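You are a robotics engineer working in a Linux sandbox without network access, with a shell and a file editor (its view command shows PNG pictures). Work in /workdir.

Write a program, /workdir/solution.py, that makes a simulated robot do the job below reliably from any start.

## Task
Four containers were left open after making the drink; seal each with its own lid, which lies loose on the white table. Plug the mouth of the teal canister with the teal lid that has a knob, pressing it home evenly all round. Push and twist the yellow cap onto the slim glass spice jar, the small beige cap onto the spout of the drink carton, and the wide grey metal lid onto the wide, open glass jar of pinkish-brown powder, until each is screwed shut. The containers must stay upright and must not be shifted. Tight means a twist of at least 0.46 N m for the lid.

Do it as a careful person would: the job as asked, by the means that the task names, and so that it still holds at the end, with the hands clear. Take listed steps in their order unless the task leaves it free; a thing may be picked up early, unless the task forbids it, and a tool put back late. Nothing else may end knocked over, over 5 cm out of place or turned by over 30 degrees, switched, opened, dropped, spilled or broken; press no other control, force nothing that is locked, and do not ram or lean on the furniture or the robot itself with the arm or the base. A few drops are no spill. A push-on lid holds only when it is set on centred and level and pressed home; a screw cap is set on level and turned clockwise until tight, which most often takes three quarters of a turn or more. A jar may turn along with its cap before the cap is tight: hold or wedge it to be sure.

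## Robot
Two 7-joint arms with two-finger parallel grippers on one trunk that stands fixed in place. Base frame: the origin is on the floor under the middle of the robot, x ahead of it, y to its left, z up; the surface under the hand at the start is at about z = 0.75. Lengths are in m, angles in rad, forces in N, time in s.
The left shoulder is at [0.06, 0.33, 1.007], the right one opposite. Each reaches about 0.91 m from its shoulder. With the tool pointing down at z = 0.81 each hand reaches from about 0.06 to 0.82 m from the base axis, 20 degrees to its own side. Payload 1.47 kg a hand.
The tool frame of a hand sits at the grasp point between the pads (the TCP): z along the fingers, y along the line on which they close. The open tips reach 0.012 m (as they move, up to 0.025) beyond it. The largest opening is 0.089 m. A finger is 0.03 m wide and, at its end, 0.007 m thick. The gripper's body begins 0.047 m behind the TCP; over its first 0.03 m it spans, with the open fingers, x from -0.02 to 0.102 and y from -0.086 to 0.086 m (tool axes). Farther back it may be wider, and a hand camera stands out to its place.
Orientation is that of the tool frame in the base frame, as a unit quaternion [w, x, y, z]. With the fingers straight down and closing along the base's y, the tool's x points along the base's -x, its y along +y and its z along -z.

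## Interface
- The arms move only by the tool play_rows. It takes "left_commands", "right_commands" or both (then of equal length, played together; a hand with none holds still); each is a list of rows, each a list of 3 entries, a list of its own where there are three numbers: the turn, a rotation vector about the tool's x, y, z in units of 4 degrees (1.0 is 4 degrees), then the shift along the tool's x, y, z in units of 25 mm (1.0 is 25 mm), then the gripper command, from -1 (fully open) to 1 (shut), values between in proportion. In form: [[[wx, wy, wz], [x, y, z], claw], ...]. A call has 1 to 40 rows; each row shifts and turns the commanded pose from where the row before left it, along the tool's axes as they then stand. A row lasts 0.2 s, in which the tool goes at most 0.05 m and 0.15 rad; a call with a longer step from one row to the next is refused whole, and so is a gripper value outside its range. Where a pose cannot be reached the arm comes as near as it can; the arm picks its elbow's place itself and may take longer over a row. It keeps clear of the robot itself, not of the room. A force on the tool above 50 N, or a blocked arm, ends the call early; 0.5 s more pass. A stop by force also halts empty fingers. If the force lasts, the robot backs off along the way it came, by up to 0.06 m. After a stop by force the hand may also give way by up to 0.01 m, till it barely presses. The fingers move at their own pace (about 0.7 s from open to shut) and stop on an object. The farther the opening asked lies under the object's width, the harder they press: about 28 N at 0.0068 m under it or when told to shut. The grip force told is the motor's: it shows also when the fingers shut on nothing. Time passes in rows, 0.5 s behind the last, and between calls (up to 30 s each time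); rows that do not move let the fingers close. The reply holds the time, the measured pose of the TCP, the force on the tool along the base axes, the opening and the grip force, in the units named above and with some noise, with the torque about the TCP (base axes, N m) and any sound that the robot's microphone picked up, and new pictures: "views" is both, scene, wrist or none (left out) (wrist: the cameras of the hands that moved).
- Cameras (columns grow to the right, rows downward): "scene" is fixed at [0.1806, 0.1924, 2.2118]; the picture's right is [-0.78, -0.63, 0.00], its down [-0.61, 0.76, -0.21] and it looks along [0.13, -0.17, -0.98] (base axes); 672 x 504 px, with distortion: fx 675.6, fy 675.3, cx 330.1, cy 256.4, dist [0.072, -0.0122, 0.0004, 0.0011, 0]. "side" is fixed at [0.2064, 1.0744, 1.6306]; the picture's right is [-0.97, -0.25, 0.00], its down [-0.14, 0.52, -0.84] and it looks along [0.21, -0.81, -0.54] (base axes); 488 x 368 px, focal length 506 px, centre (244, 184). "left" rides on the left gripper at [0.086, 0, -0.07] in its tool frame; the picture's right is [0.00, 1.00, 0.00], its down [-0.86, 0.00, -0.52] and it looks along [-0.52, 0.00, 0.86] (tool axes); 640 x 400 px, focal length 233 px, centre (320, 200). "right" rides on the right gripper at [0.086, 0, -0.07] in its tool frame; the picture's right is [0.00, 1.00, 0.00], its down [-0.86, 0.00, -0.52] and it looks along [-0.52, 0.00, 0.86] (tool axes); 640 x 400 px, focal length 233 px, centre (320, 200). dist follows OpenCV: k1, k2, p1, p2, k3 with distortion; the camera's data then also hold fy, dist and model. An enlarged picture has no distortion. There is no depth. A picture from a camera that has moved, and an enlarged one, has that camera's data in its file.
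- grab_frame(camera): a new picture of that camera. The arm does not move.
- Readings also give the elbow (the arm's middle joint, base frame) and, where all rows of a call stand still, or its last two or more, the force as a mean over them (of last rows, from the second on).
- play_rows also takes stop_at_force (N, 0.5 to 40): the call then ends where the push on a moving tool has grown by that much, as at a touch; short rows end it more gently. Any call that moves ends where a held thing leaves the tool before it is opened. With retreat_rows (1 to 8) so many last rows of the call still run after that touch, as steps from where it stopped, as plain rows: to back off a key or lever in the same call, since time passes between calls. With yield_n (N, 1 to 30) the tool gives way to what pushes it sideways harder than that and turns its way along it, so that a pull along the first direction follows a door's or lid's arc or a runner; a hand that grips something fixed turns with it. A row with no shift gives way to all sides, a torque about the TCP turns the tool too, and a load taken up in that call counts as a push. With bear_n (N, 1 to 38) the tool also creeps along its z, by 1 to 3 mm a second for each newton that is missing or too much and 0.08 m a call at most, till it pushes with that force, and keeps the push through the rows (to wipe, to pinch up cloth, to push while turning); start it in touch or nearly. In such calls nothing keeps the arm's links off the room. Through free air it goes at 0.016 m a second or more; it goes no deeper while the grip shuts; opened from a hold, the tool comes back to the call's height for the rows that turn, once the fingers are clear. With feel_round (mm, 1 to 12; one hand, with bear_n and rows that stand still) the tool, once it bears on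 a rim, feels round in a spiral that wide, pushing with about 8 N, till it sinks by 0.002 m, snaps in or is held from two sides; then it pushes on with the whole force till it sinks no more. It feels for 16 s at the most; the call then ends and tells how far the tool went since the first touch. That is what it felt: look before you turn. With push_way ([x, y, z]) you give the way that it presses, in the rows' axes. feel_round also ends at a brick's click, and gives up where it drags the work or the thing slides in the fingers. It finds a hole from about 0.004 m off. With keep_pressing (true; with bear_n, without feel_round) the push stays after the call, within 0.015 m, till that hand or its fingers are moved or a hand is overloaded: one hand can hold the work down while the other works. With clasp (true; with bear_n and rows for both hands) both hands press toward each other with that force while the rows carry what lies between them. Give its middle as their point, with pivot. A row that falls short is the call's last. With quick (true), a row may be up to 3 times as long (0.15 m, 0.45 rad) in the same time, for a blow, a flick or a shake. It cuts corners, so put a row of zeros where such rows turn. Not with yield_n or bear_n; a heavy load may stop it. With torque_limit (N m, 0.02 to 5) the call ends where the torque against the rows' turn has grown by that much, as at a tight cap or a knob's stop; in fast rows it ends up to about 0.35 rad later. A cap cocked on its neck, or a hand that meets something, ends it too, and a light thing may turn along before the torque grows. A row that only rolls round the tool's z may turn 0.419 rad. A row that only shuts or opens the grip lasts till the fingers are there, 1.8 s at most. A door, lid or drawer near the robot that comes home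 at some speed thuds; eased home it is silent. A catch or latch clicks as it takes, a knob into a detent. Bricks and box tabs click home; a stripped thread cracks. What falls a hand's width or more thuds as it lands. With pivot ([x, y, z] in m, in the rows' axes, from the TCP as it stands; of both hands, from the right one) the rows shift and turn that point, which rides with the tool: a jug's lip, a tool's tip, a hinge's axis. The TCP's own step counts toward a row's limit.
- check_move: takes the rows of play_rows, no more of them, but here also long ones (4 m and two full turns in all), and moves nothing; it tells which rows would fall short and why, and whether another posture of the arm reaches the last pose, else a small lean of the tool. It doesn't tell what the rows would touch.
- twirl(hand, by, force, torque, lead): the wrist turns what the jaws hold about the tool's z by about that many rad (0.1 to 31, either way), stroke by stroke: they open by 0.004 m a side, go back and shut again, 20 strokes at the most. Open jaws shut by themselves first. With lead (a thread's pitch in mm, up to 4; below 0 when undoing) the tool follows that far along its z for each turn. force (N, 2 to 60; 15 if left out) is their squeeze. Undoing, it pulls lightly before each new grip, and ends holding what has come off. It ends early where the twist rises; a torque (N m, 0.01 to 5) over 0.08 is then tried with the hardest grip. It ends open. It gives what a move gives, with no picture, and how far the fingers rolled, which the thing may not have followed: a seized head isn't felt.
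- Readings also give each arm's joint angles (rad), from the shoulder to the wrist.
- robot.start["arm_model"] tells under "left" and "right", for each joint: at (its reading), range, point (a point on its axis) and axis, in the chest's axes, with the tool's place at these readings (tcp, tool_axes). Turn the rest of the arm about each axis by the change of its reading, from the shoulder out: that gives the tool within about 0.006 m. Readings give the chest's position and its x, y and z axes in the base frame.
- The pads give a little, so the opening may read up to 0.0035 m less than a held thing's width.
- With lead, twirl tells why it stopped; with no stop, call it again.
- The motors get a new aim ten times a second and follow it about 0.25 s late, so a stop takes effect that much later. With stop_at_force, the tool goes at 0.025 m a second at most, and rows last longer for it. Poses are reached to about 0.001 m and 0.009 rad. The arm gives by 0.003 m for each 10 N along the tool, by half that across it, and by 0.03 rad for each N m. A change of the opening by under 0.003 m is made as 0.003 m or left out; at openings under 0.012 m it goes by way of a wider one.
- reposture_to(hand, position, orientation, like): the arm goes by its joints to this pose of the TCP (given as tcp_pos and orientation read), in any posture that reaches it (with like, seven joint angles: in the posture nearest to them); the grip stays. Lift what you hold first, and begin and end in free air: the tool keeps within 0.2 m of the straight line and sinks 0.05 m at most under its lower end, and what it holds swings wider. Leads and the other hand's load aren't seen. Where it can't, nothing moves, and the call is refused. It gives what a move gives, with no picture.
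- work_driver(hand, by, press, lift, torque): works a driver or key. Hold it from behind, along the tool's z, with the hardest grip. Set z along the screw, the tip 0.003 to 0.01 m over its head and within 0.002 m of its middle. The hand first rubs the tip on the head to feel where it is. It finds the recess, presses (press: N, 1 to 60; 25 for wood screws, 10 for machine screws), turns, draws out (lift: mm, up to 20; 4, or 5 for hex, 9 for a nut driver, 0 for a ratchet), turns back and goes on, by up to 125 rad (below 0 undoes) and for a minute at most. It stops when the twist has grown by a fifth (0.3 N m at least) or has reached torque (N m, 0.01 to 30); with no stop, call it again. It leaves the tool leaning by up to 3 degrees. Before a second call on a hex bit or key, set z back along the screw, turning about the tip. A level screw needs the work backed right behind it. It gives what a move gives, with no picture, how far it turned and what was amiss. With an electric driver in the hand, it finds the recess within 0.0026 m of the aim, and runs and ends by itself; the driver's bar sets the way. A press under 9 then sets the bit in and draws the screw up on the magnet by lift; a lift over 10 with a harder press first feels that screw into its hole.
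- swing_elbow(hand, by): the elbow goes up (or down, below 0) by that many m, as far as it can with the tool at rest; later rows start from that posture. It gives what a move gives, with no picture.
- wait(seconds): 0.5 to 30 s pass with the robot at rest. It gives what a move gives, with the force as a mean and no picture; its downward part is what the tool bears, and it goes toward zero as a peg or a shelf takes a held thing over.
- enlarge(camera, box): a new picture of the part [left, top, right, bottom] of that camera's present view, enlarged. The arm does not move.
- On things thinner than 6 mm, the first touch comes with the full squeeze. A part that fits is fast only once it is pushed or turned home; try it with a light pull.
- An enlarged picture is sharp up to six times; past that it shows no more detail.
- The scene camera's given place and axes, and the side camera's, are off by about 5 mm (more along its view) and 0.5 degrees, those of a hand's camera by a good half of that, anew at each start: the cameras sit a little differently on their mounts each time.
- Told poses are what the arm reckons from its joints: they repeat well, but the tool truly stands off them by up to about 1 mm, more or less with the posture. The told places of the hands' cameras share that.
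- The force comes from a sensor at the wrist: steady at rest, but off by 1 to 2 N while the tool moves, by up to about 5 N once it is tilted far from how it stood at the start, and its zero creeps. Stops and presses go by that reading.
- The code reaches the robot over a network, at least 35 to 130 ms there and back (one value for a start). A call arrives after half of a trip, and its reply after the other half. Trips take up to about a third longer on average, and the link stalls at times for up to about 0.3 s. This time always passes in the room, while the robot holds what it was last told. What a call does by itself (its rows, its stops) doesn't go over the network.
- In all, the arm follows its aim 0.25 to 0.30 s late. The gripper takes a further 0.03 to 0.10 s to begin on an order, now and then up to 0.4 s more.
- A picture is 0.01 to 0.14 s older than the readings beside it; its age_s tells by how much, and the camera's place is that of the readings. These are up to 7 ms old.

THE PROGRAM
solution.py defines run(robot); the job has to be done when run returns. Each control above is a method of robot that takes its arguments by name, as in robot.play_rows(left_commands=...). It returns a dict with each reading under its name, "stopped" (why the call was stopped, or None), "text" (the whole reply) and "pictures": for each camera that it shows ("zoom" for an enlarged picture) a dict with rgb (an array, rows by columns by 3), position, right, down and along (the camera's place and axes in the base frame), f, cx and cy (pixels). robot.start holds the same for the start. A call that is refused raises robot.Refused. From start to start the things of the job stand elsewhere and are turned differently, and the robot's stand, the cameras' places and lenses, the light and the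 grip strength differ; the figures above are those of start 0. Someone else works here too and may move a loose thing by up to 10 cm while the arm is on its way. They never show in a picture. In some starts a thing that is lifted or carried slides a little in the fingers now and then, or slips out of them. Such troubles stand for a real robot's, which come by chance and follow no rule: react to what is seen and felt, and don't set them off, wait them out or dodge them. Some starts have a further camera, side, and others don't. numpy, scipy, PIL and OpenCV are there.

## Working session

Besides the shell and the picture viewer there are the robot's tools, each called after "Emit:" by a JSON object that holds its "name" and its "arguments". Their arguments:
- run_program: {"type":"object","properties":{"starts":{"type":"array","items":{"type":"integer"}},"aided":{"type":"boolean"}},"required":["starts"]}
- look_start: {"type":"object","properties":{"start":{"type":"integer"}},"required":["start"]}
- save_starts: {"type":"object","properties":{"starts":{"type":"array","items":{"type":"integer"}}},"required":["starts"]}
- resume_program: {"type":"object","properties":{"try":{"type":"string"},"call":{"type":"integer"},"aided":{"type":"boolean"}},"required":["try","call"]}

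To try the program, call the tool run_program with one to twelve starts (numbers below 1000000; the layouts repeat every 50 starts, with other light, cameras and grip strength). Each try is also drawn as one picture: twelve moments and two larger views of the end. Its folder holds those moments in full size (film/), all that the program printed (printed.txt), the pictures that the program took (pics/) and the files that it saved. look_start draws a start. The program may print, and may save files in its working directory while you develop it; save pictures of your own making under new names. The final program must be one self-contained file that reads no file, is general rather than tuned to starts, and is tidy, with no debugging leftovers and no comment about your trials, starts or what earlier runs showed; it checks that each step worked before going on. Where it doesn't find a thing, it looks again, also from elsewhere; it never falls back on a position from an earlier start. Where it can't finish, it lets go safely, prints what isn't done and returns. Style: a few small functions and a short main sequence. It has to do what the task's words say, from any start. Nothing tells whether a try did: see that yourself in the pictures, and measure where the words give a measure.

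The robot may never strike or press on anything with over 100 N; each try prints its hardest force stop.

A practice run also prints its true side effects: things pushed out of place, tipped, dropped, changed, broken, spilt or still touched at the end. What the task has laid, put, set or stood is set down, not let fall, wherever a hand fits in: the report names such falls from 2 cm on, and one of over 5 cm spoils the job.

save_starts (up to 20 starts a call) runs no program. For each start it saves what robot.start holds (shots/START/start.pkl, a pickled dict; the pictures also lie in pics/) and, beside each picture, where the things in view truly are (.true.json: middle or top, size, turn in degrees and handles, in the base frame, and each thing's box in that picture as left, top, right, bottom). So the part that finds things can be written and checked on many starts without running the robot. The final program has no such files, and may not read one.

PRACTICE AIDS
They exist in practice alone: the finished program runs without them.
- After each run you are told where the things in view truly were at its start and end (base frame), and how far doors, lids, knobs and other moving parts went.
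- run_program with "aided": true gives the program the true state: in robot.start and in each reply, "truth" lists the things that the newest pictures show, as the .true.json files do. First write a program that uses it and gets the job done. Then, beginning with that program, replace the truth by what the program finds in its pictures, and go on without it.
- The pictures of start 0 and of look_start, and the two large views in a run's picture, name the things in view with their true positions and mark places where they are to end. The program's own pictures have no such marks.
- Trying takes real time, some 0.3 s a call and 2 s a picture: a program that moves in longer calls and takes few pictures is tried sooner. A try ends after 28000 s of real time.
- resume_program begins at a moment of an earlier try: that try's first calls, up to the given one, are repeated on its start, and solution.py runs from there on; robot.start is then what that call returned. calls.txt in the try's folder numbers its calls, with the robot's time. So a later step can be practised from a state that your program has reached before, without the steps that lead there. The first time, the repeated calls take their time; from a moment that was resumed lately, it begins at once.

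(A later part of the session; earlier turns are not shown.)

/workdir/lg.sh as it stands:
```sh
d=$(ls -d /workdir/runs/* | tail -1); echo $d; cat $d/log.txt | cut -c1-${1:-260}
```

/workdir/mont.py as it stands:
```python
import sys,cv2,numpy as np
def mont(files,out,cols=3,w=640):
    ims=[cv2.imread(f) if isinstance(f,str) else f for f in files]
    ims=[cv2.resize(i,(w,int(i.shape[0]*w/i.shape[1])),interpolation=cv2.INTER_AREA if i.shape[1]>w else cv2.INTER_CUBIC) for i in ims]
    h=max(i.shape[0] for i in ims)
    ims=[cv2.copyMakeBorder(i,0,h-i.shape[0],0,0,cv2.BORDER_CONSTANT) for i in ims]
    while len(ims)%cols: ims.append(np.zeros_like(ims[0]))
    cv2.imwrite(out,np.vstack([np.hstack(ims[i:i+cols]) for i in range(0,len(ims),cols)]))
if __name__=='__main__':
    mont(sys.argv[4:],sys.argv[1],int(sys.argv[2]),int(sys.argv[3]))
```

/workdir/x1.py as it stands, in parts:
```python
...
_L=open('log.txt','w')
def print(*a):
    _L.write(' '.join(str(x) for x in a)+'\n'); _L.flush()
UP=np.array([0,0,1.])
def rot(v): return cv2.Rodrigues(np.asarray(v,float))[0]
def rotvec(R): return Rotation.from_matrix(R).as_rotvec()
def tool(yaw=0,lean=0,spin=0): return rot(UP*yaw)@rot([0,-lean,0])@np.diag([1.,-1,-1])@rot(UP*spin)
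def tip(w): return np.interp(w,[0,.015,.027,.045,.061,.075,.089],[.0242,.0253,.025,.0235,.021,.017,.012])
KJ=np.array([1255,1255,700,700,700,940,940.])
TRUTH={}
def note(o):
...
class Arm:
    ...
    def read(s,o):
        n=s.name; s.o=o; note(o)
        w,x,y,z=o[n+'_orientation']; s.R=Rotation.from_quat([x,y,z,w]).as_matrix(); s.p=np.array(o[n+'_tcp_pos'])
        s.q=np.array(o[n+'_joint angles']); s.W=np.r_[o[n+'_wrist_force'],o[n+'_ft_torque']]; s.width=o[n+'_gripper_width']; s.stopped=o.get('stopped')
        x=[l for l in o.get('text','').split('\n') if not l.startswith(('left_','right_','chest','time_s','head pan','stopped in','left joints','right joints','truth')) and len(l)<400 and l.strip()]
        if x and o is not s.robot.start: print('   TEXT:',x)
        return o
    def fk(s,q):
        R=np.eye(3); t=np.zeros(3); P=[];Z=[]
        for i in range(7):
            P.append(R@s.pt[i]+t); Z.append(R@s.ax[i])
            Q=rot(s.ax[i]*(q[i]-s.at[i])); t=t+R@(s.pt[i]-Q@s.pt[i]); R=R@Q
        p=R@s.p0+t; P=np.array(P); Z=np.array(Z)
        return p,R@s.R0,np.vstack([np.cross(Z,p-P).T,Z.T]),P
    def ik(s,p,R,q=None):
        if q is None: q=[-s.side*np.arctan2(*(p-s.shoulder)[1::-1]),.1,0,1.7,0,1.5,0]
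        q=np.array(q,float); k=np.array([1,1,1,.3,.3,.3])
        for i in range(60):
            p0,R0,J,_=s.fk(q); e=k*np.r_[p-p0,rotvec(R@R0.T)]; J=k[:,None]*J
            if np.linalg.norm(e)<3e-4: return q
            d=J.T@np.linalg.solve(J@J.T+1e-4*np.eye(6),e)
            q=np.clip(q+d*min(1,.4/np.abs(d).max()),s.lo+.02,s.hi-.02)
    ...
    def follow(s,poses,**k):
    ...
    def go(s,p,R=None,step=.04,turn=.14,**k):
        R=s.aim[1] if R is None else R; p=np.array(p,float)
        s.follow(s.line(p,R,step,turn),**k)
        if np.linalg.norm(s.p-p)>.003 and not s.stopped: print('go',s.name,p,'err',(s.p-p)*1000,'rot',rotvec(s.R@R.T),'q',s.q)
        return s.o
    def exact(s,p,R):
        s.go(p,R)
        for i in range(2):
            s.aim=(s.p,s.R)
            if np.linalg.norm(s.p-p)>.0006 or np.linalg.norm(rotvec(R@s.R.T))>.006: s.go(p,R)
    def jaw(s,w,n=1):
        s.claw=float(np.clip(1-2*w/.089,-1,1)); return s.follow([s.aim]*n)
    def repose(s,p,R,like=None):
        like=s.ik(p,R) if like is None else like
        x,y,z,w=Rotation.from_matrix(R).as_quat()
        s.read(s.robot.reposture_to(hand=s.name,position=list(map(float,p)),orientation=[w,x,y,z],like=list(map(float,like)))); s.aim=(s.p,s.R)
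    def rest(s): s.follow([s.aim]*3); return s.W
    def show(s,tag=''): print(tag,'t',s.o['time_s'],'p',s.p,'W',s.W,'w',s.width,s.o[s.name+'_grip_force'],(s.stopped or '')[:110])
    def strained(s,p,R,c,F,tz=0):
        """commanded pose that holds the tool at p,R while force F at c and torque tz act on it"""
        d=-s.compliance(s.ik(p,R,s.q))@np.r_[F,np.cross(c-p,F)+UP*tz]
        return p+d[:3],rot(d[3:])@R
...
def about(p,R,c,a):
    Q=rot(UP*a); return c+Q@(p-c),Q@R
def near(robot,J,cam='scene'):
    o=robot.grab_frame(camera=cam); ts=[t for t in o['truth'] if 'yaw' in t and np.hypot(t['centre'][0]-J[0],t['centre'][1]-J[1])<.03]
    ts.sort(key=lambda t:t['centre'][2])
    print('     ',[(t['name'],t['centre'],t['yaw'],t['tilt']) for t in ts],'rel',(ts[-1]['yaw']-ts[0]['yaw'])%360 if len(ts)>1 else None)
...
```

Emit:
{"name": "resume_program", "arguments": {"try": "012_start29", "call": 107, "aided": true}}

```text
start 29: the program ran to its end; ended at 273 s after 58 calls; force stops 0; side effects: none; picture: runs/019_start29/film.png
truly, at the start (base frame, m): canister middle [0.333, 0.112, 0.817], turned 154.0 degrees; spice jar middle [0.773, 0.198, 0.8], turned 106.0 degrees; almond drink carton middle [0.366, -0.032, 0.851], turned -142.0 degrees; carob jar middle [0.933, 0.316, 0.801], turned 1.0 degrees; lid middle [0.537, 0.27, 0.759], turned -90.0 degrees
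truly, at the end (base frame, m): canister middle [0.333, 0.112, 0.817], turned 154.0 degrees; spice jar middle [0.773, 0.198, 0.8], turned 106.0 degrees; almond drink carton middle [0.366, -0.032, 0.851], turned -142.0 degrees; carob jar middle [0.928, 0.315, 0.801], turned -134.0 degrees; lid middle [0.928, 0.315, 0.849], turned -102.0 degrees; syrup bottle flip lid middle [0.975, 0.17, 0.921], turned to -0.0 degrees (shut 0.0, open 150.0); lid middle [0.95, 0.48, 0.859], turned -82.0 degrees; syrup bottle middle [0.975, 0.17, 0.833], turned -96.0 degrees; almonds jar middle [0.95, 0.48, 0.806], turned -82.0 degrees; small dish middle [0.812, 0.09, 0.763], turned -90.0 degrees; mug middle [0.885, 0.635, 0.797], turned 60.0 degrees; lid middle [0.687, 0.09, 0.772], turned -90.0 degrees; painted mug middle [0.887, -0.048, 0.801], turned -90.0 degrees; kitchen scale middle [0.655, 0.55, 0.759], turned -87.0 degrees; kitchen scale tare button middle [0.572, 0.49, 0.769], slid to -0.0 (shut 0.0, open 0.002); lid middle [0.537, 0.27, 0.759], turned -90.0 degrees
truly, parts that move: syrup bottle flip lid turns from 0 (shut) to 150 (open) degrees: -0 at the start, -0 to -0 on the way, -0 at the end; kitchen scale tare button slides from 0 (shut) to 2 (open) mm: -0 at the start, -0 to -0 on the way, -0 at the end
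```

```bash
cd /workdir && sh lg.sh 260
```

```text
/workdir/runs/019_start29
go left [0.9244 0.3133 0.901 ] err [-0.8  0.  -5.4] rot [0.0012 0.0092 0.0036] q [ 0.169  1.15  -0.281  0.888 -0.497  0.288  0.901]
      [('carob jar', [0.933, 0.318, 0.831], -132.0, 1), ('lid', [0.934, 0.317, 0.879], -91.0, 1)] rel 41.0
touch t 180.5 p [0.9249 0.316  0.8816] W [ 1.1   0.2   0.5   0.16 -0.04  0.08] w 0.0504 0.1 stopped in row 14 (left hand): the force on the tool changed by as much as was asked; the commanded pose now l
[0.934  0.3165 0.8561]
10 [ 0.7   1.7   9.9   0.12 -0.2  -0.02] p err [ 0.3664  0.1086 -0.9448] [ 0.0007 -0.0059  0.0006] 0.0524 None
20 [-0.5   0.6  20.2   0.09 -0.25  0.05] p err [ 0.2664  0.2086 -0.8448] [ 0.0013 -0.0014 -0.0012] 0.05 None
20 [ 0.4  -0.1  20.1   0.09 -0.3   0.05] p err [ 0.1664  0.2086 -0.8448] [-0.0004 -0.0033 -0.0021] 0.05 None
off [0.2428 2.2542 0.2182]
twisted t 192.4 p [0.9256 0.3183 0.8805] W [ 1.9  -0.1  14.3  -0.12 -0.23 -0.01] w 0.0492 1.4 
up t 194.1 p [0.9237 0.3169 0.8894] W [ 0.7  -0.3  -0.8   0.01 -0.03 -0.01] w 0.052 0.0 stopped in row 6 (left hand): the held thing left the tool; the commanded pose is now the measured one
      [('carob jar', [0.933, 0.315, 0.801], -137.0, 0), ('lid', [0.933, 0.315, 0.849], -103.0, 0)] rel 34.0
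touch t 207.2 p [0.9239 0.3159 0.8809] W [ 0.2   0.   -0.7   0.04 -0.1   0.  ] w 0.0524 0.0 stopped in row 13 (left hand): the force on the tool changed by as much as was asked; the commanded pose now l
[0.934  0.3165 0.8555]
10 [-0.3   0.4  10.2   0.07 -0.03 -0.02] p err [ 0.5664 -0.0914 -0.0437] [-0.0023 -0.0017 -0.003 ] 0.0528 None
20 [-1.5   0.4  20.6   0.19 -0.11  0.11] p err [ 1.0664  0.6086 -0.6437] [-0.001   0.0056 -0.0021] 0.0524 None
20 [-4.    0.7  19.5   0.08 -0.02 -0.08] p err [-0.1336  0.7086 -0.2437] [-0.0041 -0.0018  0.0006] 0.05 None
off [-1.7578  1.4802 -0.6806]
twisted t 220.6 p [0.9246 0.3169 0.8807] W [ 4.2  -1.4  14.1  -0.16 -0.26  0.06] w 0.0496 1.0 
up t 222.4 p [0.9227 0.317  0.8813] W [ 0.7  -0.5   0.3   0.06 -0.03  0.02] w 0.0524 0.0 stopped in row 5 (left hand): the held thing left the tool; the commanded pose is now the measured one
      [('carob jar', [0.933, 0.313, 0.801], -146.0, 0), ('lid', [0.933, 0.313, 0.849], -114.0, 0)] rel 32.0
touch t 235.0 p [0.9244 0.3155 0.8809] W [ 0.1  -0.2   0.2   0.03 -0.12  0.04] w 0.0524 0.0 stopped in row 14 (left hand): the force on the tool changed by as much as was asked; the commanded pose now l
[0.934  0.3165 0.8554]
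10 [ 0.7   0.3   9.3  -0.23 -0.2   0.04] p err [-0.2336  0.4086 -0.656 ] [-0.0038 -0.0062  0.0006] 0.0528 None
20 [-0.9   0.1  19.8  -0.55 -0.29 -0.01] p err [-0.1336  0.2086 -1.056 ] [-0.0181 -0.0072  0.0022] 0.0504 None
20 [-0.6   0.1  19.8  -0.56 -0.29 -0.01] p err [-0.1336  0.2086 -1.056 ] [-0.0181 -0.0072  0.0022] 0.0504 None
off [-0.4337  0.5721 -1.4898]
twisted t 243.2 p [0.9278 0.3156 0.8798] W [-0.7  -0.4   4.   -0.12 -0.15 -0.05] w 0.05 5.5 stopped in row 7 (left hand): the held thing left the tool; the commanded pose is now the measured one
go left [0.9244 0.3181 0.9009] err [-0.2787 -0.0065 -4.056 ] rot [ 0.0056  0.0124 -0.0011] q [-0.243  1.176  0.445  0.951 -0.457  0.161 -0.012]
up t 245.1 p [0.9241 0.3181 0.8968] W [ 0.8   0.4  -0.8  -0.03 -0.01 -0.06] w 0.052 0.0 
      [('carob jar', [0.931, 0.313, 0.801], -140.0, 0), ('lid', [0.931, 0.313, 0.849], -108.0, 0)] rel 32.0
go left [0.9243 0.3152 0.8904] err [-0.0336  0.3086 -3.5163] rot [ 0.0065  0.0142 -0.0001] q [ 0.061  1.14  -0.115  0.948 -0.417  0.145  0.578]
touch t 257.7 p [0.9248 0.3152 0.8813] W [-0.2   0.5   0.8   0.02 -0.06  0.  ] w 0.0512 0.0 stopped in row 13 (left hand): the force on the tool changed by as much as was asked; the commanded pose now l
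[0.934  0.3165 0.856 ]
10 [ 1.3   0.8   9.8  -0.25 -0.13  0.  ] p err [ 0.3664 -0.2914 -1.3854] [-0.0108  0.004   0.0041] 0.0516 None
20 [ 3.7   0.9  18.4  -0.4  -0.25  0.1 ] p err [ 1.5664  1.7086 -1.9854] [-0.0171  0.0036  0.0032] 0.0524 None
20 [ 4.3   0.7  18.9  -0.47 -0.29  0.07] p err [ 1.5664  3.0086 -2.3854] [-0.0206  0.0034  0.0013] 0.0548 None
off [ 2.4438  2.6556 -2.0861]
twisted t 270.6 p [0.928  0.3188 0.8796] W [ 5.7  -2.1  14.5  -0.39 -0.16  0.11] w 0.0528 1.9 
up t 273.3 p [0.9247 0.3188 0.9006] W [ 0.9  -0.4  -1.2   0.02 -0.06  0.  ] w 0.0516 0.0 
      [('carob jar', [0.928, 0.315, 0.801], -134.0, 0), ('lid', [0.928, 0.315, 0.849], -102.0, 0)] rel 32.0
```

```bash
cd /workdir && cat > f2.py <<'E'
def curve(a,J,n,step,press,stop,tag):
    p,R=a.p.copy(),a.R.copy(); W0=a.rest().copy(); tot=0; out=[]
    for i in range(n):
        st=step if not out or out[-1][1]<stop[0] else np.radians(2)
        poses=[]
        m=int(np.ceil(st/.1))
        for j in range(1,m+1):
            pp,RR=about(p,R,J,-(tot+st*j/m)); pp[2]=a.p[2]+(0 if press else -.003*st*j/m/6.28)
            poses.append(a.strained(pp,RR,J,UP*press))
        a.follow(poses+[poses[-1]]*3); tot+=st
        W=a.W-W0; tz=W[5]+np.cross(a.p-J,W[:3])[2]; ang=-np.degrees(np.unwrap([0,rotvec(a.R@about(p,R,J,-tot)[1].T)[2]])[1]-tot)
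        out.append((ang,tz,W[2],a.p[2]))
        if a.stopped: print(a.stopped); break
        if tz>stop[1]: break
    print(tag,' '.join(f'{x[0]:.1f}:{x[1]:.3f}/{x[2]:.0f}N/{x[3]*1000:.1f}' for x in out))
def run(robot):
    a=Arm(robot,'left'); b=Arm(robot,'right')
    b.go([.3,-.45,1.15],tool(0,0,np.pi))
    y=np.array([.543,.27,.7525]); J=np.array(TRUTH['spice']['centre'][:2]+[.85])
    R=tool(0,0); p=y+UP*tip(.039)
    a.repose(p+UP*.2,R); a.jaw(.06); a.go(p+UP*.03); a.exact(p,R); a.jaw(0); a.show('grip'); a.go(p+UP*.17)
    p=J+UP*(tip(.039)+.004); a.go(p+UP*.05); a.exact(p,R); a.go(p-UP*.03,step=.001,stop_at_force=4); a.show('touch'); near(robot,J)
    curve(a,J,4,.3,6,(9,9),'first'); a.go(a.p); a.jaw(.06); z=a.p[2]; a.go(a.p+UP*.1); near(robot,J)
    R=tool(-.8,1.38); p=np.array([J[0],J[1],.795]); a.jaw(.089)
    a.repose(p-R[:,2]*.1+UP*.12,R); a.go(p-R[:,2]*.08); a.exact(p,R); a.jaw(0); a.show('hold')
    R=tool(.2,0); p=np.array([J[0],J[1],z])
    b.repose(p+UP*.15+[0,-.05,0],R); b.jaw(.05); b.go(p+UP*.04); b.exact(p,R)
    for k in range(9):
        b.jaw(0); curve(b,J,9 if k<9 else 30,.1,0,(.07,.6),f'stroke {k}'); near(robot,J)
        z=b.p[2]; b.go(b.p,b.R); b.jaw(.05); b.exact(np.array([J[0],J[1],z]),R)
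E
cat x1.py f2.py > solution.py
```

```text
(no output)
```

Emit:
{"name": "run_program", "arguments": {"starts": [32], "aided": true}}

```text
start 32: the program ran to its end; ended at 224 s after 170 calls; force stops 1, the hardest at 50 N; side effects: cinnamon tipped; cinnamon was pushed out of place; picture: runs/020_start32/film.png
truly, at the start (base frame, m): canister middle [0.405, -0.099, 0.817], turned -63.0 degrees; spice jar middle [0.537, 0.035, 0.8], turned 111.0 degrees; almond drink carton middle [0.514, -0.357, 0.851], turned -56.0 degrees; carob jar middle [0.789, 0.203, 0.801], turned -105.0 degrees; lid middle [0.543, 0.27, 0.759], turned -90.0 degrees; lid middle [0.473, -0.23, 0.755], turned -90.0 degrees
truly, at the end (base frame, m): canister middle [0.401, -0.101, 0.817], turned -62.0 degrees; spice jar middle [0.5, -0.042, 0.772], turned 142.0 degrees; almond drink carton middle [0.514, -0.357, 0.851], turned -56.0 degrees; carob jar middle [0.789, 0.203, 0.801], turned -105.0 degrees; lid middle [0.472, -0.079, 0.772], turned -38.0 degrees; lid middle [0.693, 0.09, 0.772], turned -90.0 degrees; lid middle [0.473, -0.23, 0.755], turned -90.0 degrees; small dish middle [0.817, 0.09, 0.763], turned -90.0 degrees; lid middle [0.623, 0.36, 0.757], turned -90.0 degrees; teaspoon middle [0.813, -0.15, 0.757], turned -90.0 degrees; painted mug middle [0.893, -0.048, 0.801], turned -90.0 degrees; coaster middle [0.638, -0.335, 0.753], turned -78.0 degrees; small dish middle [0.778, -0.295, 0.763], turned -90.0 degrees
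truly, parts that move: kitchen scale tare button slides from 0 (shut) to 2 (open) mm: -0 at the start, -0 to -0 on the way, -0 at the end
```

```bash
cd /workdir && sh lg.sh 360
```

```text
/workdir/runs/020_start32
grip t 12.7 p [0.5424 0.2702 0.7771] W [-0.1   0.2   0.4  -0.03 -0.02  0.  ] w 0.039 27.6 
touch t 22.5 p [0.5366 0.0352 0.8652] W [-0.2   0.1   0.4   0.03  0.04 -0.01] w 0.0384 26.9 stopped in row 17 (left hand): the force on the tool changed by as much as was asked; the commanded pose now l
      [('spice jar', [0.537, 0.036, 0.8], 111.0, 0), ('lid', [0.537, 0.035, 0.848], -80.0, 0)] rel 169.0
first 17.3:0.030/6N/865.0 34.4:0.021/6N/864.9 51.9:0.031/6N/864.7 68.7:0.021/7N/864.6
      [('spice jar', [0.536, 0.034, 0.8], 90.0, 0), ('lid', [0.536, 0.034, 0.847], -148.0, 0)] rel 122.0
   TEXT: ['stops so far: 1, the hardest at 50 N']
   TEXT: ['the left forearm leant on something, up to 34 N', 'stops so far: 2, the hardest at 50 N']
   TEXT: ['the left forearm leant on something, up to 34 N', 'hardest press of base, trunk or arm so far: 32 N', 'stops so far: 3, the hardest at 50 N']
   TEXT: ['hardest press of base, trunk or arm so far: 32 N', 'stops so far: 3, the hardest at 50 N']
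hold t 46.4 p [0.5059 0.0492 0.8038] W [ 1.4   0.    0.3   0.02  0.03 -0.15] w 0.0 22.5 
   TEXT: ['hardest press of base, trunk or arm so far: 32 N', 'stops so far: 3, the hardest at 50 N']
   TEXT: ['hardest press of base, trunk or arm so far: 32 N', 'stops so far: 3, the hardest at 50 N']
   TEXT: ['hardest press of base, trunk or arm so far: 32 N', 'stops so far: 3, the hardest at 50 N']
   TEXT: ['hardest press of base, trunk or arm so far: 32 N', 'stops so far: 3, the hardest at 50 N']
go right [0.537  0.035  0.8644] err [ 2.9 -2.4  8.4] rot [-0.0056 -0.0046 -0.0017] q [ 0.639  0.531  0.012  1.593 -0.016  1.018  0.459]
   TEXT: ['hardest press of base, trunk or arm so far: 32 N', 'stops so far: 3, the hardest at 50 N']
go right [0.537  0.035  0.8644] err [ 0.   0.8 -4.2] rot [ 0.0042 -0.0016  0.0043] q [ 0.639  0.541  0.019  1.614 -0.01   0.983  0.456]
   TEXT: ['hardest press of base, trunk or arm so far: 32 N', 'stops so far: 3, the hardest at 50 N']
   TEXT: ['hardest press of base, trunk or arm so far: 32 N', 'stops so far: 3, the hardest at 50 N']
   TEXT: ['hardest press of base, trunk or arm so far: 32 N', 'stops so far: 3, the hardest at 50 N']
   TEXT: ['hardest press of base, trunk or arm so far: 32 N', 'stops so far: 3, the hardest at 50 N']
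   TEXT: ['hardest press of base, trunk or arm so far: 32 N', 'stops so far: 3, the hardest at 50 N']
   TEXT: ['hardest press of base, trunk or arm so far: 32 N', 'stops so far: 3, the hardest at 50 N']
   TEXT: ['hardest press of base, trunk or arm so far: 32 N', 'stops so far: 3, the hardest at 50 N']
   TEXT: ['hardest press of base, trunk or arm so far: 32 N', 'stops so far: 3, the hardest at 50 N']
   TEXT: ['hardest press of base, trunk or arm so far: 32 N', 'stops so far: 3, the hardest at 50 N']
stopped in row 3 (right hand): the held thing left the tool; the commanded pose is now the measured one
stroke 0 5.7:-0.001/-0N/864.5 11.2:0.007/0N/864.3 17.0:0.009/-0N/864.5 22.8:0.009/0N/864.5 28.5:-0.003/-0N/864.4 34.2:-0.029/-5N/864.0
      [('spice jar', [0.543, 0.018, 0.802], 149.0, 7), ('lid', [0.542, 0.023, 0.848], -122.0, 7)] rel 89.0
   TEXT: ['hardest press of base, trunk or arm so far: 32 N', 'stops so far: 3, the hardest at 50 N']
   TEXT: ['hardest press of base, trunk or arm so far: 32 N', 'stops so far: 3, the hardest at 50 N']
   TEXT: ['hardest press of base, trunk or arm so far: 32 N', 'stops so far: 3, the hardest at 50 N']
   TEXT: ['hardest press of base, trunk or arm so far: 32 N', 'stops so far: 3, the hardest at 50 N']
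   TEXT: ['hardest press of base, trunk or arm so far: 32 N', 'stops so far: 3, the hardest at 50 N']
   TEXT: ['hardest press of base, trunk or arm so far: 32 N', 'stops so far: 3, the hardest at 50 N']
   TEXT: ['hardest press of base, trunk or arm so far: 32 N', 'stops so far: 3, the hardest at 50 N']
   TEXT: ['hardest press of base, trunk or arm so far: 32 N', 'stops so far: 3, the hardest at 50 N']
   TEXT: ['hardest press of base, trunk or arm so far: 32 N', 'stops so far: 3, the hardest at 50 N']
   TEXT: ['hardest press of base, trunk or arm so far: 32 N', 'stops so far: 3, the hardest at 50 N']
   TEXT: ['hardest press of base, trunk or arm so far: 32 N', 'stops so far: 3, the hardest at 50 N']
   TEXT: ['hardest press of base, trunk or arm so far: 32 N', 'stops so far: 3, the hardest at 50 N']
   TEXT: ['hardest press of base, trunk or arm so far: 32 N', 'stops so far: 3, the hardest at 50 N']
   TEXT: ['hardest press of base, trunk or arm so far: 32 N', 'stops so far: 3, the hardest at 50 N']
   TEXT: ['hardest press of base, trunk or arm so far: 32 N', 'stops so far: 3, the hardest at 50 N']
   TEXT: ['hardest press of base, trunk or arm so far: 32 N', 'stops so far: 3, the hardest at 50 N']
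stroke 1 5.5:0.010/-1N/865.2 11.5:0.000/-1N/865.1 17.1:0.001/-1N/865.1 22.6:0.001/-1N/865.1 28.4:0.011/-1N/865.0 34.2:0.011/-1N/865.0 40.0:0.011/-1N/864.9 45.8:0.011/-0N/865.1 51.3:0.023/-1N/865.4
      [('spice jar', [0.543, 0.011, 0.8], 149.0, 0), ('lid', [0.542, 0.011, 0.847], -122.0, 0)] rel 89.0
   TEXT: ['hardest press of base, trunk or arm so far: 32 N', 'stops so far: 3, the hardest at 50 N']
   TEXT: ['hardest press of base, trunk or arm so far: 32 N', 'stops so far: 3, the hardest at 50 N']
   TEXT: ['hardest press of base, trunk or arm so far: 32 N', 'stops so far: 3, the hardest at 50 N']
   TEXT: ['hardest press of base, trunk or arm so far: 32 N', 'stops so far: 3, the hardest at 50 N']
   TEXT: ['hardest press of base, trunk or arm so far: 32 N', 'stops so far: 3, the hardest at 50 N']
   TEXT: ['hardest press of base, trunk or arm so far: 32 N', 'stops so far: 3, the hardest at 50 N']
   TEXT: ['hardest press of base, trunk or arm so far: 32 N', 'stops so far: 3, the hardest at 50 N']
stopped in row 3 (right hand): the held thing left the tool; the commanded pose is now the measured one
stroke 2 5.9:0.001/-2N/866.1
      [('spice jar', [0.541, 0.016, 0.801], 154.0, 6), ('lid', [0.54, 0.021, 0.848], -117.0, 6)] rel 89.0
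   TEXT: ['hardest press of base, trunk or arm so far: 32 N', 'stops so far: 3, the hardest at 50 N']
   TEXT: ['hardest press of base, trunk or arm so far: 32 N', 'stops so far: 3, the hardest at 50 N']
   TEXT: ['hardest press of base, trunk or arm so far: 32 N', 'stops so far: 3, the hardest at 50 N']
   TEXT: ['hardest press of base, trunk or arm so far: 32 N', 'stops so far: 3, the hardest at 50 N']
   TEXT: ['hardest press of base, trunk or arm so far: 32 N', 'stops so far: 3, the hardest at 50 N']
   TEXT: ['hardest press of base, trunk or arm so far: 32 N', 'stops so far: 3, the hardest at 50 N']
   TEXT: ['hardest press of base, trunk or arm so far: 32 N', 'stops so far: 3, the hardest at 50 N']
   TEXT: ['hardest press of base, trunk or arm so far: 32 N', 'stops so far: 3, the hardest at 50 N']
   TEXT: ['hardest press of base, trunk or arm so far: 32 N', 'stops so far: 3, the hardest at 50 N']
   TEXT: ['hardest press of base, trunk or arm so far: 32 N', 'stops so far: 3, the hardest at 50 N']
   TEXT: ['hardest press of base, trunk or arm so far: 32 N', 'stops so far: 3, the hardest at 50 N']
   TEXT: ['hardest press of base, trunk or arm so far: 32 N', 'stops so far: 3, the hardest at 50 N']
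   TEXT: ['hardest press of base, trunk or arm so far: 32 N', 'stops so far: 3, the hardest at 50 N']
   TEXT: ['hardest press of base, trunk or arm so far: 32 N', 'stops so far: 3, the hardest at 50 N']
   TEXT: ['hardest press of base, trunk or arm so far: 32 N', 'stops so far: 3, the hardest at 50 N']
   TEXT: ['hardest press of base, trunk or arm so far: 32 N', 'stops so far: 3, the hardest at 50 N']
stroke 3 5.3:-0.000/-0N/866.4 11.2:0.010/0N/866.6 17.0:0.000/-1N/866.6 22.5:-0.010/-1N/866.6 28.3:0.001/-1N/866.6 33.9:0.000/-1N/866.3 40.1:0.000/-0N/866.5 45.5:0.010/-0N/866.7 51.5:-0.010/-0N/866.8
      [('spice jar', [0.537, 0.013, 0.801], 142.0, 3), ('lid', [0.537, 0.015, 0.847], -130.0, 3)] rel 88.0
   TEXT: ['hardest press of base, trunk or arm so far: 32 N', 'stops so far: 3, the hardest at 50 N']
   TEXT: ['hardest press of base, trunk or arm so far: 32 N', 'stops so far: 3, the hardest at 50 N']
   TEXT: ['hardest press of base, trunk or arm so far: 32 N', 'stops so far: 3, the hardest at 50 N']
   TEXT: ['hardest press of base, trunk or arm so far: 32 N', 'stops so far: 3, the hardest at 50 N']
   TEXT: ['hardest press of base, trunk or arm so far: 32 N', 'stops so far: 3, the hardest at 50 N']
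   TEXT: ['hardest press of base, trunk or arm so far: 32 N', 'stops so far: 3, the hardest at 50 N']
   TEXT: ['hardest press of base, trunk or arm so far: 32 N', 'stops so far: 3, the hardest at 50 N']
   TEXT: ['hardest press of base, trunk or arm so far: 32 N', 'stops so far: 3, the hardest at 50 N']
stopped in row 3 (right hand): the held thing left the tool; the commanded pose is now the measured one
stroke 4 6.0:-0.019/-0N/867.0 11.5:-0.018/0N/868.5
      [('spice jar', [0.537, 0.012, 0.802], 148.0, 7), ('lid', [0.537, 0.019, 0.848], -126.0, 8)] rel 86.0
   TEXT: ['hardest press of base, trunk or arm so far: 32 N', 'stops so far: 3, the hardest at 50 N']
go right [0.5388 0.0338 0.8685] err [0.9 1.5 4.6] rot [ 0.006 -0.006  0.002] q [ 0.639  0.529  0.014  1.595 -0.005  1.011  0.658]
   TEXT: ['hardest press of base, trunk or arm so far: 32 N', 'stops so far: 3, the hardest at 50 N']
   TEXT: ['hardest press of base, trunk or arm so far: 32 N', 'stops so far: 3, the hardest at 50 N']
   TEXT: ['hardest press of base, trunk or arm so far: 32 N', 'stops so far: 3, the hardest at 50 N']
   TEXT: ['hardest press of base, trunk or arm so far: 32 N', 'stops so far: 3, the hardest at 50 N']
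   TEXT: ['hardest press of base, trunk or arm so far: 32 N', 'stops so far: 3, the hardest at 50 N']
   TEXT: ['hardest press of base, trunk or arm so far: 32 N', 'stops so far: 3, the hardest at 50 N']
   TEXT: ['hardest press of base, trunk or arm so far: 32 N', 'stops so far: 3, the hardest at 50 N']
   TEXT: ['hardest press of base, trunk or arm so far: 32 N', 'stops so far: 3, the hardest at 50 N']
   TEXT: ['hardest press of base, trunk or arm so far: 32 N', 'stops so far: 3, the hardest at 50 N']
   TEXT: ['hardest press of base, trunk or arm so far: 32 N', 'stops so far: 3, the hardest at 50 N']
   TEXT: ['hardest press of base, trunk or arm so far: 32 N', 'stops so far: 3, the hardest at 50 N']
   TEXT: ['hardest press of base, trunk or arm so far: 32 N', 'stops so far: 3, the hardest at 50 N']
   TEXT: ['hardest press of base, trunk or arm so far: 32 N', 'stops so far: 3, the hardest at 50 N']
   TEXT: ['hardest press of base, trunk or arm so far: 32 N', 'stops so far: 3, the hardest at 50 N']
   TEXT: ['hardest press of base, trunk or arm so far: 32 N', 'stops so far: 3, the hardest at 50 N']
stroke 5 5.6:-0.004/-4N/872.4 11.6:-0.005/-6N/872.2 17.0:-0.006/-7N/871.1 23.0:-0.004/-7N/870.3 28.6:-0.004/-7N/869.4 34.2:-0.005/-7N/868.5 40.1:-0.005/-7N/867.6 45.7:-0.005/-7N/866.3 51.4:0.004/-7N/865.6
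      [] rel None
   TEXT: ['hardest press of base, trunk or arm so far: 32 N', 'stops so far: 3, the hardest at 50 N']
   TEXT: ['hardest press of base, trunk or arm so far: 32 N', 'stops so far: 3, the hardest at 50 N']
   TEXT: ['hardest press of base, trunk or arm so far: 32 N', 'stops so far: 3, the hardest at 50 N']
   TEXT: ['hardest press of base, trunk or arm so far: 32 N', 'stops so far: 3, the hardest at 50 N']
   TEXT: ['hardest press of base, trunk or arm so far: 32 N', 'stops so far: 3, the hardest at 50 N']
   TEXT: ['hardest press of base, trunk or arm so far: 32 N', 'stops so far: 3, the hardest at 50 N']
   TEXT: ['hardest press of base, trunk or arm so far: 32 N', 'stops so far: 3, the hardest at 50 N']
   TEXT: ['hardest press of base, trunk or arm so far: 32 N', 'stops so far: 3, the hardest at 50 N']
   TEXT: ['hardest press of base, trunk or arm so far: 32 N', 'stops so far: 3, the hardest at 50 N']
   TEXT: ['hardest press of base, trunk or arm so far: 32 N', 'stops so far: 3, the hardest at 50 N']
   TEXT: ['hardest press of base, trunk or arm so far: 32 N', 'stops so far: 3, the hardest at 50 N']
   TEXT: ['hardest press of base, trunk or arm so far: 32 N', 'stops so far: 3, the hardest at 50 N']
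   TEXT: ['hardest press of base, trunk or arm so far: 32 N', 'stops so far: 3, the hardest at 50 N']
   TEXT: ['hardest press of base, trunk or arm so far: 32 N', 'stops so far: 3, the hardest at 50 N']
   TEXT: ['hardest press of base, trunk or arm so far: 32 N', 'stops so far: 3, the hardest at 50 N']
   TEXT: ['hardest press of base, trunk or arm so far: 32 N', 'stops so far: 3, the hardest at 50 N']
stroke 6 5.6:-0.010/0N/865.8 11.1:-0.010/-0N/865.8 17.1:0.000/-0N/865.8 23.0:-0.010/0N/865.8 28.6:-0.030/-0N/865.8 34.1:-0.010/-0N/865.9 40.1:-0.010/-0N/865.9 45.6:-0.010/-0N/866.0 51.6:-0.010/-0N/866.2
      [] rel None
   TEXT: ['hardest press of base, trunk or arm so far: 32 N', 'stops so far: 3, the hardest at 50 N']
   TEXT: ['hardest press of base, trunk or arm so far: 32 N', 'stops so far: 3, the hardest at 50 N']
   TEXT: ['hardest press of base, trunk or arm so far: 32 N', 'stops so far: 3, the hardest at 50 N']
   TEXT: ['hardest press of base, trunk or arm so far: 32 N', 'stops so far: 3, the hardest at 50 N']
   TEXT: ['hardest press of base, trunk or arm so far: 32 N', 'stops so far: 3, the hardest at 50 N']
   TEXT: ['hardest press of base, trunk or arm so far: 32 N', 'stops so far: 3, the hardest at 50 N']
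   TEXT: ['hardest press of base, trunk or arm so far: 32 N', 'stops so far: 3, the hardest at 50 N']
   TEXT: ['hardest press of base, trunk or arm so far: 32 N', 'stops so far: 3, the hardest at 50 N']
   TEXT: ['hardest press of base, trunk or arm so far: 32 N', 'stops so far: 3, the hardest at 50 N']
   TEXT: ['hardest press of base, trunk or arm so far: 32 N', 'stops so far: 3, the hardest at 50 N']
   TEXT: ['hardest press of base, trunk or arm so far: 32 N', 'stops so far: 3, the hardest at 50 N']
   TEXT: ['hardest press of base, trunk or arm so far: 32 N', 'stops so far: 3, the hardest at 50 N']
   TEXT: ['hardest press of base, trunk or arm so far: 32 N', 'stops so far: 3, the hardest at 50 N']
   TEXT: ['hardest press of base, trunk or arm so far: 32 N', 'stops so far: 3, the hardest at 50 N']
   TEXT: ['hardest press of base, trunk or arm so far: 32 N', 'stops so far: 3, the hardest at 50 N']
   TEXT: ['hardest press of base, trunk or arm so far: 32 N', 'stops so far: 3, the hardest at 50 N']
stroke 7 5.5:0.010/0N/866.1 11.5:-0.000/0N/866.0 17.2:-0.000/-0N/866.0 23.1:0.010/0N/865.9 28.7:-0.000/-0N/865.9 34.4:-0.010/0N/866.0 40.1:0.010/-0N/866.1 45.8:0.010/0N/866.1 51.7:-0.000/0N/866.2
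      [] rel None
   TEXT: ['hardest press of base, trunk or arm so far: 32 N', 'stops so far: 3, the hardest at 50 N']
   TEXT: ['hardest press of base, trunk or arm so far: 32 N', 'stops so far: 3, the hardest at 50 N']
   TEXT: ['hardest press of base, trunk or arm so far: 32 N', 'stops so far: 3, the hardest at 50 N']
   TEXT: ['hardest press of base, trunk or arm so far: 32 N', 'stops so far: 3, the hardest at 50 N']
   TEXT: ['hardest press of base, trunk or arm so far: 32 N', 'stops so far: 3, the hardest at 50 N']
   TEXT: ['hardest press of base, trunk or arm so far: 32 N', 'stops so far: 3, the hardest at 50 N']
   TEXT: ['hardest press of base, trunk or arm so far: 32 N', 'stops so far: 3, the hardest at 50 N']
   TEXT: ['hardest press of base, trunk or arm so far: 32 N', 'stops so far: 3, the hardest at 50 N']
   TEXT: ['hardest press of base, trunk or arm so far: 32 N', 'stops so far: 3, the hardest at 50 N']
   TEXT: ['hardest press of base, trunk or arm so far: 32 N', 'stops so far: 3, the hardest at 50 N']
   TEXT: ['hardest press of base, trunk or arm so far: 32 N', 'stops so far: 3, the hardest at 50 N']
   TEXT: ['hardest press of base, trunk or arm so far: 32 N', 'stops so far: 3, the hardest at 50 N']
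   TEXT: ['hardest press of base, trunk or arm so far: 32 N', 'stops so far: 3, the hardest at 50 N']
   TEXT: ['hardest press of base, trunk or arm so far: 32 N', 'stops so far: 3, the hardest at 50 N']
   TEXT: ['hardest press of base, trunk or arm so far: 32 N', 'stops so far: 3, the hardest at 50 N']
   TEXT: ['hardest press of base, trunk or arm so far: 32 N', 'stops so far: 3, the hardest at 50 N']
stroke 8 5.9:-0.020/0N/865.9 11.4:-0.010/0N/865.8 17.0:-0.010/0N/865.7 23.1:-0.010/0N/865.7 28.7:-0.010/0N/865.7 34.5:-0.010/0N/865.7 40.1:-0.000/0N/865.8 46.1:-0.000/0N/865.8 51.5:-0.000/-0N/865.9
      [] rel None
   TEXT: ['hardest press of base, trunk or arm so far: 32 N', 'stops so far: 3, the hardest at 50 N']
   TEXT: ['hardest press of base, trunk or arm so far: 32 N', 'stops so far: 3, the hardest at 50 N']
   TEXT: ['hardest press of base, trunk or arm so far: 32 N', 'stops so far: 3, the hardest at 50 N']
   TEXT: ['hardest press of base, trunk or arm so far: 32 N', 'stops so far: 3, the hardest at 50 N']
   TEXT: ['hardest press of base, trunk or arm so far: 32 N', 'stops so far: 3, the hardest at 50 N']
```

```bash
cd /workdir
python - <<'E'
import re
s=open('x1.py').read()
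s=s.replace("""        if x and o is not s.robot.start: print('   TEXT:',x)""","""        x=[l for l in x if l not in SEEN]; SEEN.update(l for l in x if 'so far' in l)
        if x and o is not s.robot.start: print('   TEXT:',x)""").replace("TRUTH={}","TRUTH={}; SEEN=set()")
open('x1.py','w').write(s)
E
cat > t3.py <<'E'
exec(open('x1.py').read().replace("_L.write(' '.join(str(x) for x in a)+'\\n'); _L.flush()","__import__('builtins').print(*a)"))
class R: start=pickle.load(open('shots/32/start.pkl','rb'))
a=Arm(R,'left')
p,Rr,J,P=a.fk(np.zeros(7)); print(P,p,Rr,a.lo,a.hi,a.ax)
print(R.start['left_elbow'],a.fk(a.q)[3])
E
python t3.py; python mont.py v/m1.png 2 900 shots/32/pics/*scene.png shots/32/pics/*side.png shots/32/pics/*left.png shots/32/pics/*right.png; ls shots/32/pics
```

```text
[[ 0.0601  0.33    1.007 ]
 [ 0.0601  0.33    1.007 ]
 [ 0.0601  0.33    1.3   ]
 [ 0.1125  0.33    1.3   ]
 [ 0.035   0.33    1.6426]
 [ 0.035   0.33    1.6426]
 [-0.041   0.33    1.7396]] [-0.041   0.33    1.8894] [[-1.     -0.0004 -0.0001]
 [ 0.0004 -1.      0.    ]
 [-0.0001  0.      1.    ]] [-3.0543 -2.0246 -3.0543 -0.0524 -3.0543 -1.6581 -3.0543] [3.0543 2.0595 3.0543 3.1591 3.0543 3.1067 3.0543] [[ 0.      0.     -1.    ]
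 [ 0.9413  0.3376  0.    ]
 [ 0.1473 -0.4106 -0.8998]
 [ 0.677   0.7051 -0.2109]
 [-0.7117  0.7002  0.0566]
 [ 0.7014  0.7128  0.0008]
 [-0.0012  0.0001  1.    ]]
[0.0549, 0.42, 1.2909] [[0.0601 0.33   1.007 ]
 [0.0601 0.33   1.007 ]
 [0.0169 0.4505 1.2706]
 [0.0548 0.4201 1.2907]
 [0.3126 0.1885 1.3472]
 [0.3126 0.1885 1.3472]
 [0.3669 0.135  1.2503]]
000_left.json
000_left.png
000_left.true.json
000_right.json
000_right.png
000_right.true.json
000_scene.json
000_scene.png
000_scene.true.json
000_side.json
000_side.png
000_side.true.json
```

View /workdir/v/m1.png

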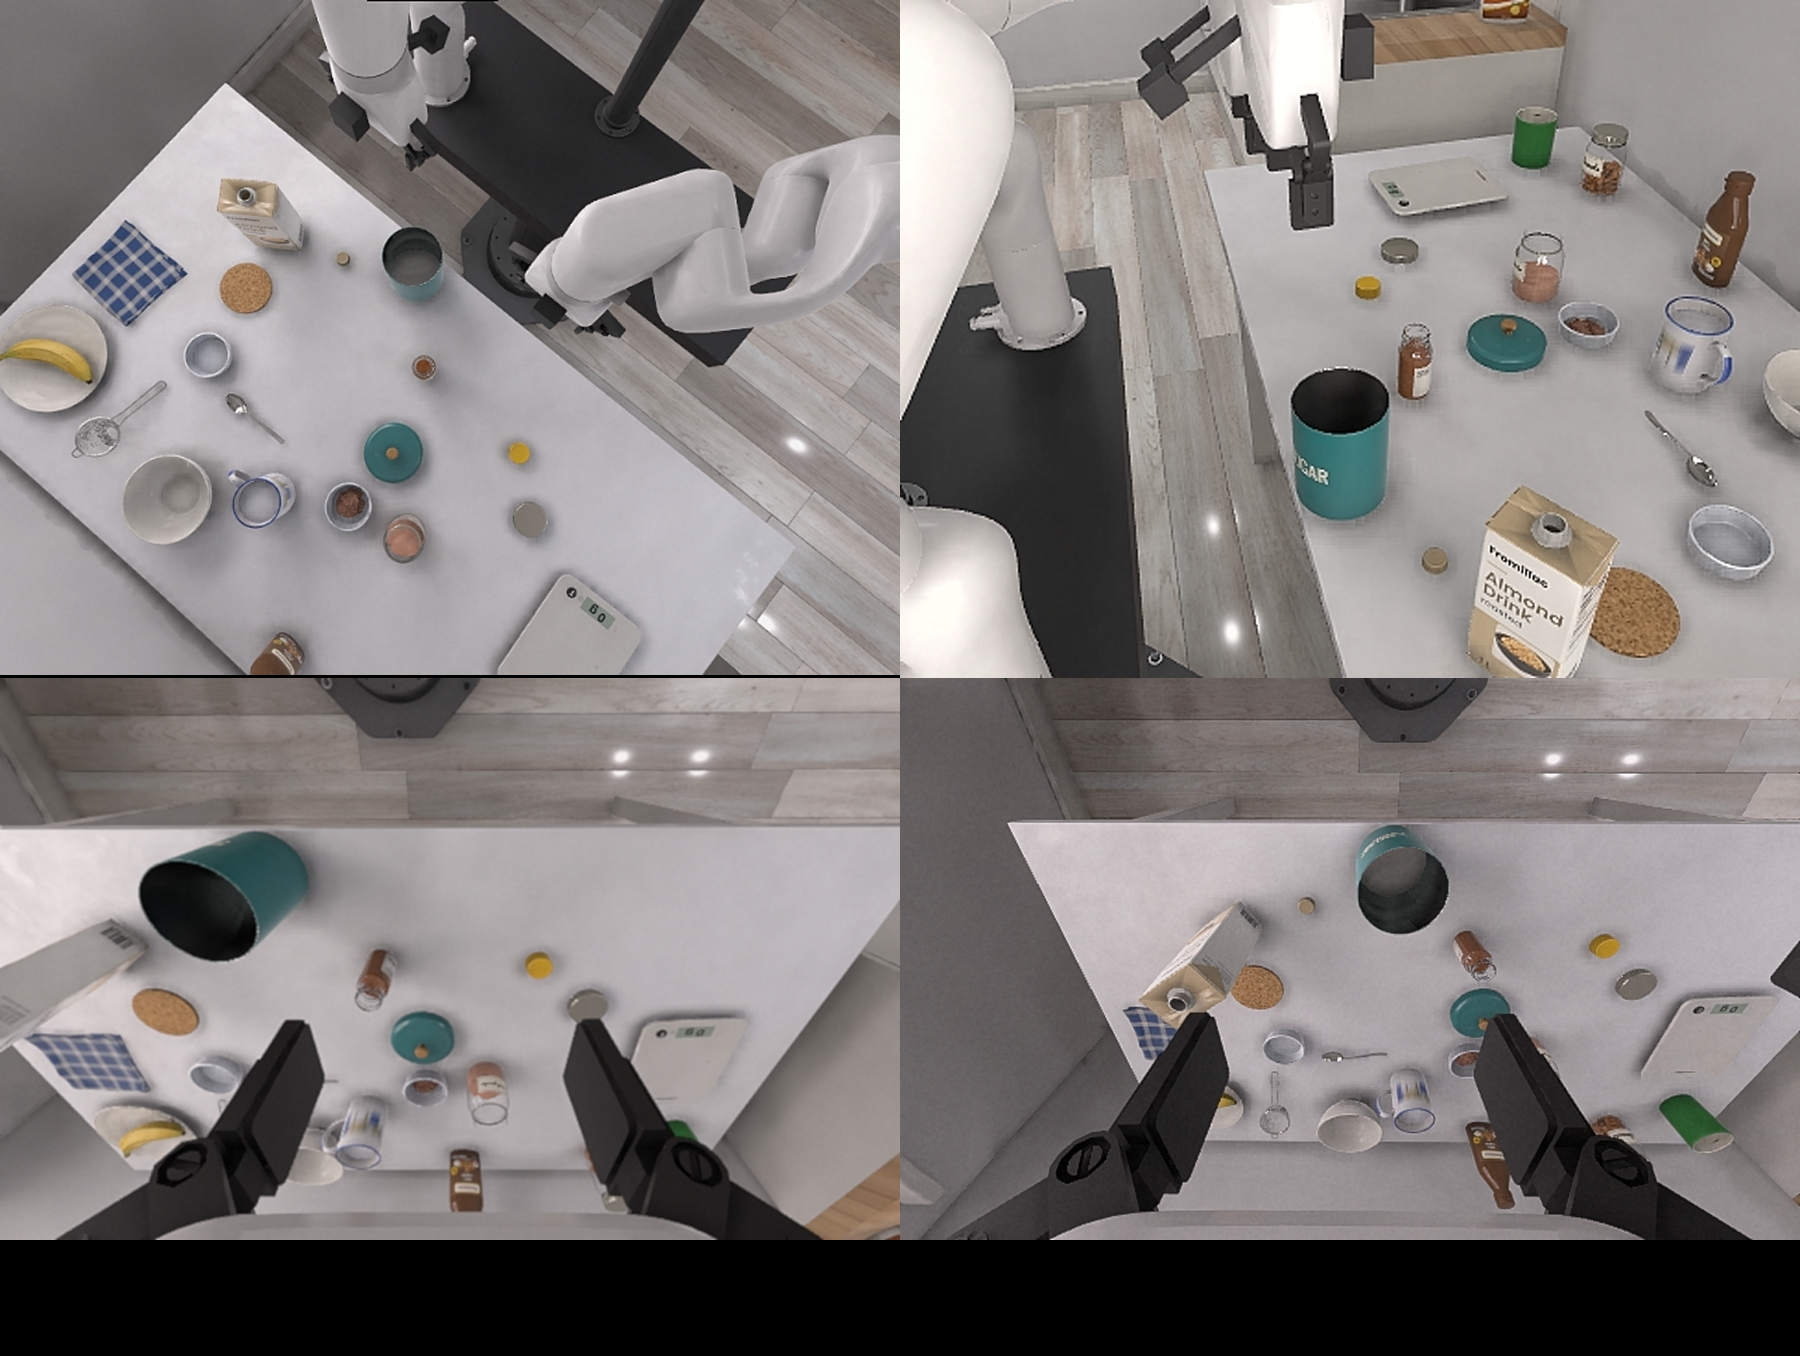

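```bash
cd /workdir && cat >> x1.py <<'E'
HAND=np.array([[0,.062,-.06,.024],[0,-.062,-.06,.024],[0,.03,-.08,.032],[0,-.03,-.08,.032],[0,.025,-.115,.038],[0,-.025,-.115,.038],[.082,0,-.068,.03],[.05,0,-.12,.025],[0,0,-.155,.045],[0,0,-.2,.045],[0,0,-.247,.05]])
def balls(a,q):
    p,R,J,P=a.fk(q); t=np.linspace(0,1,7)[:,None]
    return np.vstack([np.c_[p+HAND[:,:3]@R.T,HAND[:,3]],np.c_[P[3]+t*(P[4]-P[3]),np.linspace(.07,.052,7)]])
def clear(B,cyl):
    d=(B[:,2]-B[:,3]-.75).min()
    for x,y,r,top in cyl:
        d=min(d,(np.hypot(np.maximum(np.hypot(B[:,0]-x,B[:,1]-y)-r,0),np.maximum(B[:,2]-top,0))-B[:,3]).min())
    return d
def cyls(*skip):
    return [(t['centre'][0],t['centre'][1],np.hypot(*t['size'][:2])/2 if n=='carton' else t['size'][0]/2,t['centre'][2]+t['size'][2]/2) for n,t in TRUTH.items() if n in('canister','spice','carton','carob','teal') and n not in skip]
def posture(a,p,R,cyl):
    rng=np.random.default_rng(0); best=[]
    for i in range(80):
        q=a.ik(p,R,np.array([-a.side*np.arctan2(*(p-a.shoulder)[1::-1]),.4,0,1.5,0,1,0])+rng.normal(size=7)*[.5,.3,.7,.3,2,1,2])
        if q is not None: best.append((min(clear(balls(a,q)[11:],cyl),.04)+.05*min(.5,np.minimum(q-a.lo,a.hi-q).min()),clear(balls(a,q),cyl),q))
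    best.sort(key=lambda b:-b[0]); print('posture',best[0]); return best[0][2]
def must(a):
    if a.stopped: print('STOP',a.stopped); raise SystemExit
E
python - <<'E'
s=open('/workdir/f2.py').read()
s=s.replace("""    R=tool(-.8,1.38); p=np.array([J[0],J[1],.795]); a.jaw(.089)
    a.repose(p-R[:,2]*.1+UP*.12,R); a.go(p-R[:,2]*.08); a.exact(p,R); a.jaw(0); a.show('hold')""","""    R=tool(-.7,1.38); p=np.array([J[0],J[1],.795]); a.jaw(.089); q=posture(a,p,R,cyls('spice'))
    p1=p-R[:,2]*.06+UP*.2
    a.go(a.p+UP*.1); a.repose(p1,R,a.ik(p1,R,q)); print(a.q); a.go(p-R[:,2]*.06); must(a); a.exact(p,R); must(a); a.jaw(0); a.show('hold'); print(a.q)""")
s=s.replace("b.exact(p,R)\n","b.exact(p,R); must(b)\n").replace("def run(robot):","def run(robot):\n    try: go(robot)\n    except SystemExit: pass\ndef go(robot):")
s=s.replace("b.jaw(0); curve","b.jaw(0); must(b); curve")
open('/workdir/f2.py','w').write(s)
E
cat x1.py f2.py > solution.py
```

```text
(no output)
```

Emit:
{"name": "run_program", "arguments": {"starts": [32], "aided": true}}

```text
start 32: the program ran to its end; ended at 193 s after 158 calls; force stops 0; side effects: cinnamon is still touched; picture: runs/021_start32/film.png
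truly, at the start (base frame, m): canister middle [0.405, -0.099, 0.817], turned -63.0 degrees; spice jar middle [0.537, 0.035, 0.8], turned 111.0 degrees; almond drink carton middle [0.514, -0.357, 0.851], turned -56.0 degrees; carob jar middle [0.789, 0.203, 0.801], turned -105.0 degrees; lid middle [0.543, 0.27, 0.759], turned -90.0 degrees; lid middle [0.473, -0.23, 0.755], turned -90.0 degrees
truly, at the end (base frame, m): canister middle [0.405, -0.099, 0.817], turned -63.0 degrees; spice jar middle [0.536, 0.035, 0.8], turned 64.0 degrees; almond drink carton middle [0.514, -0.357, 0.851], turned -56.0 degrees; carob jar middle [0.789, 0.203, 0.801], turned -105.0 degrees; lid middle [0.536, 0.035, 0.845], turned -50.0 degrees; lid middle [0.693, 0.09, 0.772], turned -90.0 degrees; lid middle [0.473, -0.23, 0.755], turned -90.0 degrees; small dish middle [0.817, 0.09, 0.763], turned -90.0 degrees; lid middle [0.623, 0.36, 0.757], turned -90.0 degrees; teaspoon middle [0.813, -0.15, 0.757], turned -90.0 degrees; painted mug middle [0.893, -0.048, 0.801], turned -90.0 degrees; coaster middle [0.638, -0.335, 0.753], turned -78.0 degrees; small dish middle [0.778, -0.295, 0.763], turned -90.0 degrees
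truly, parts that move: kitchen scale tare button slides from 0 (shut) to 2 (open) mm: -0 at the start, -0 to -0 on the way, -0 at the end
```

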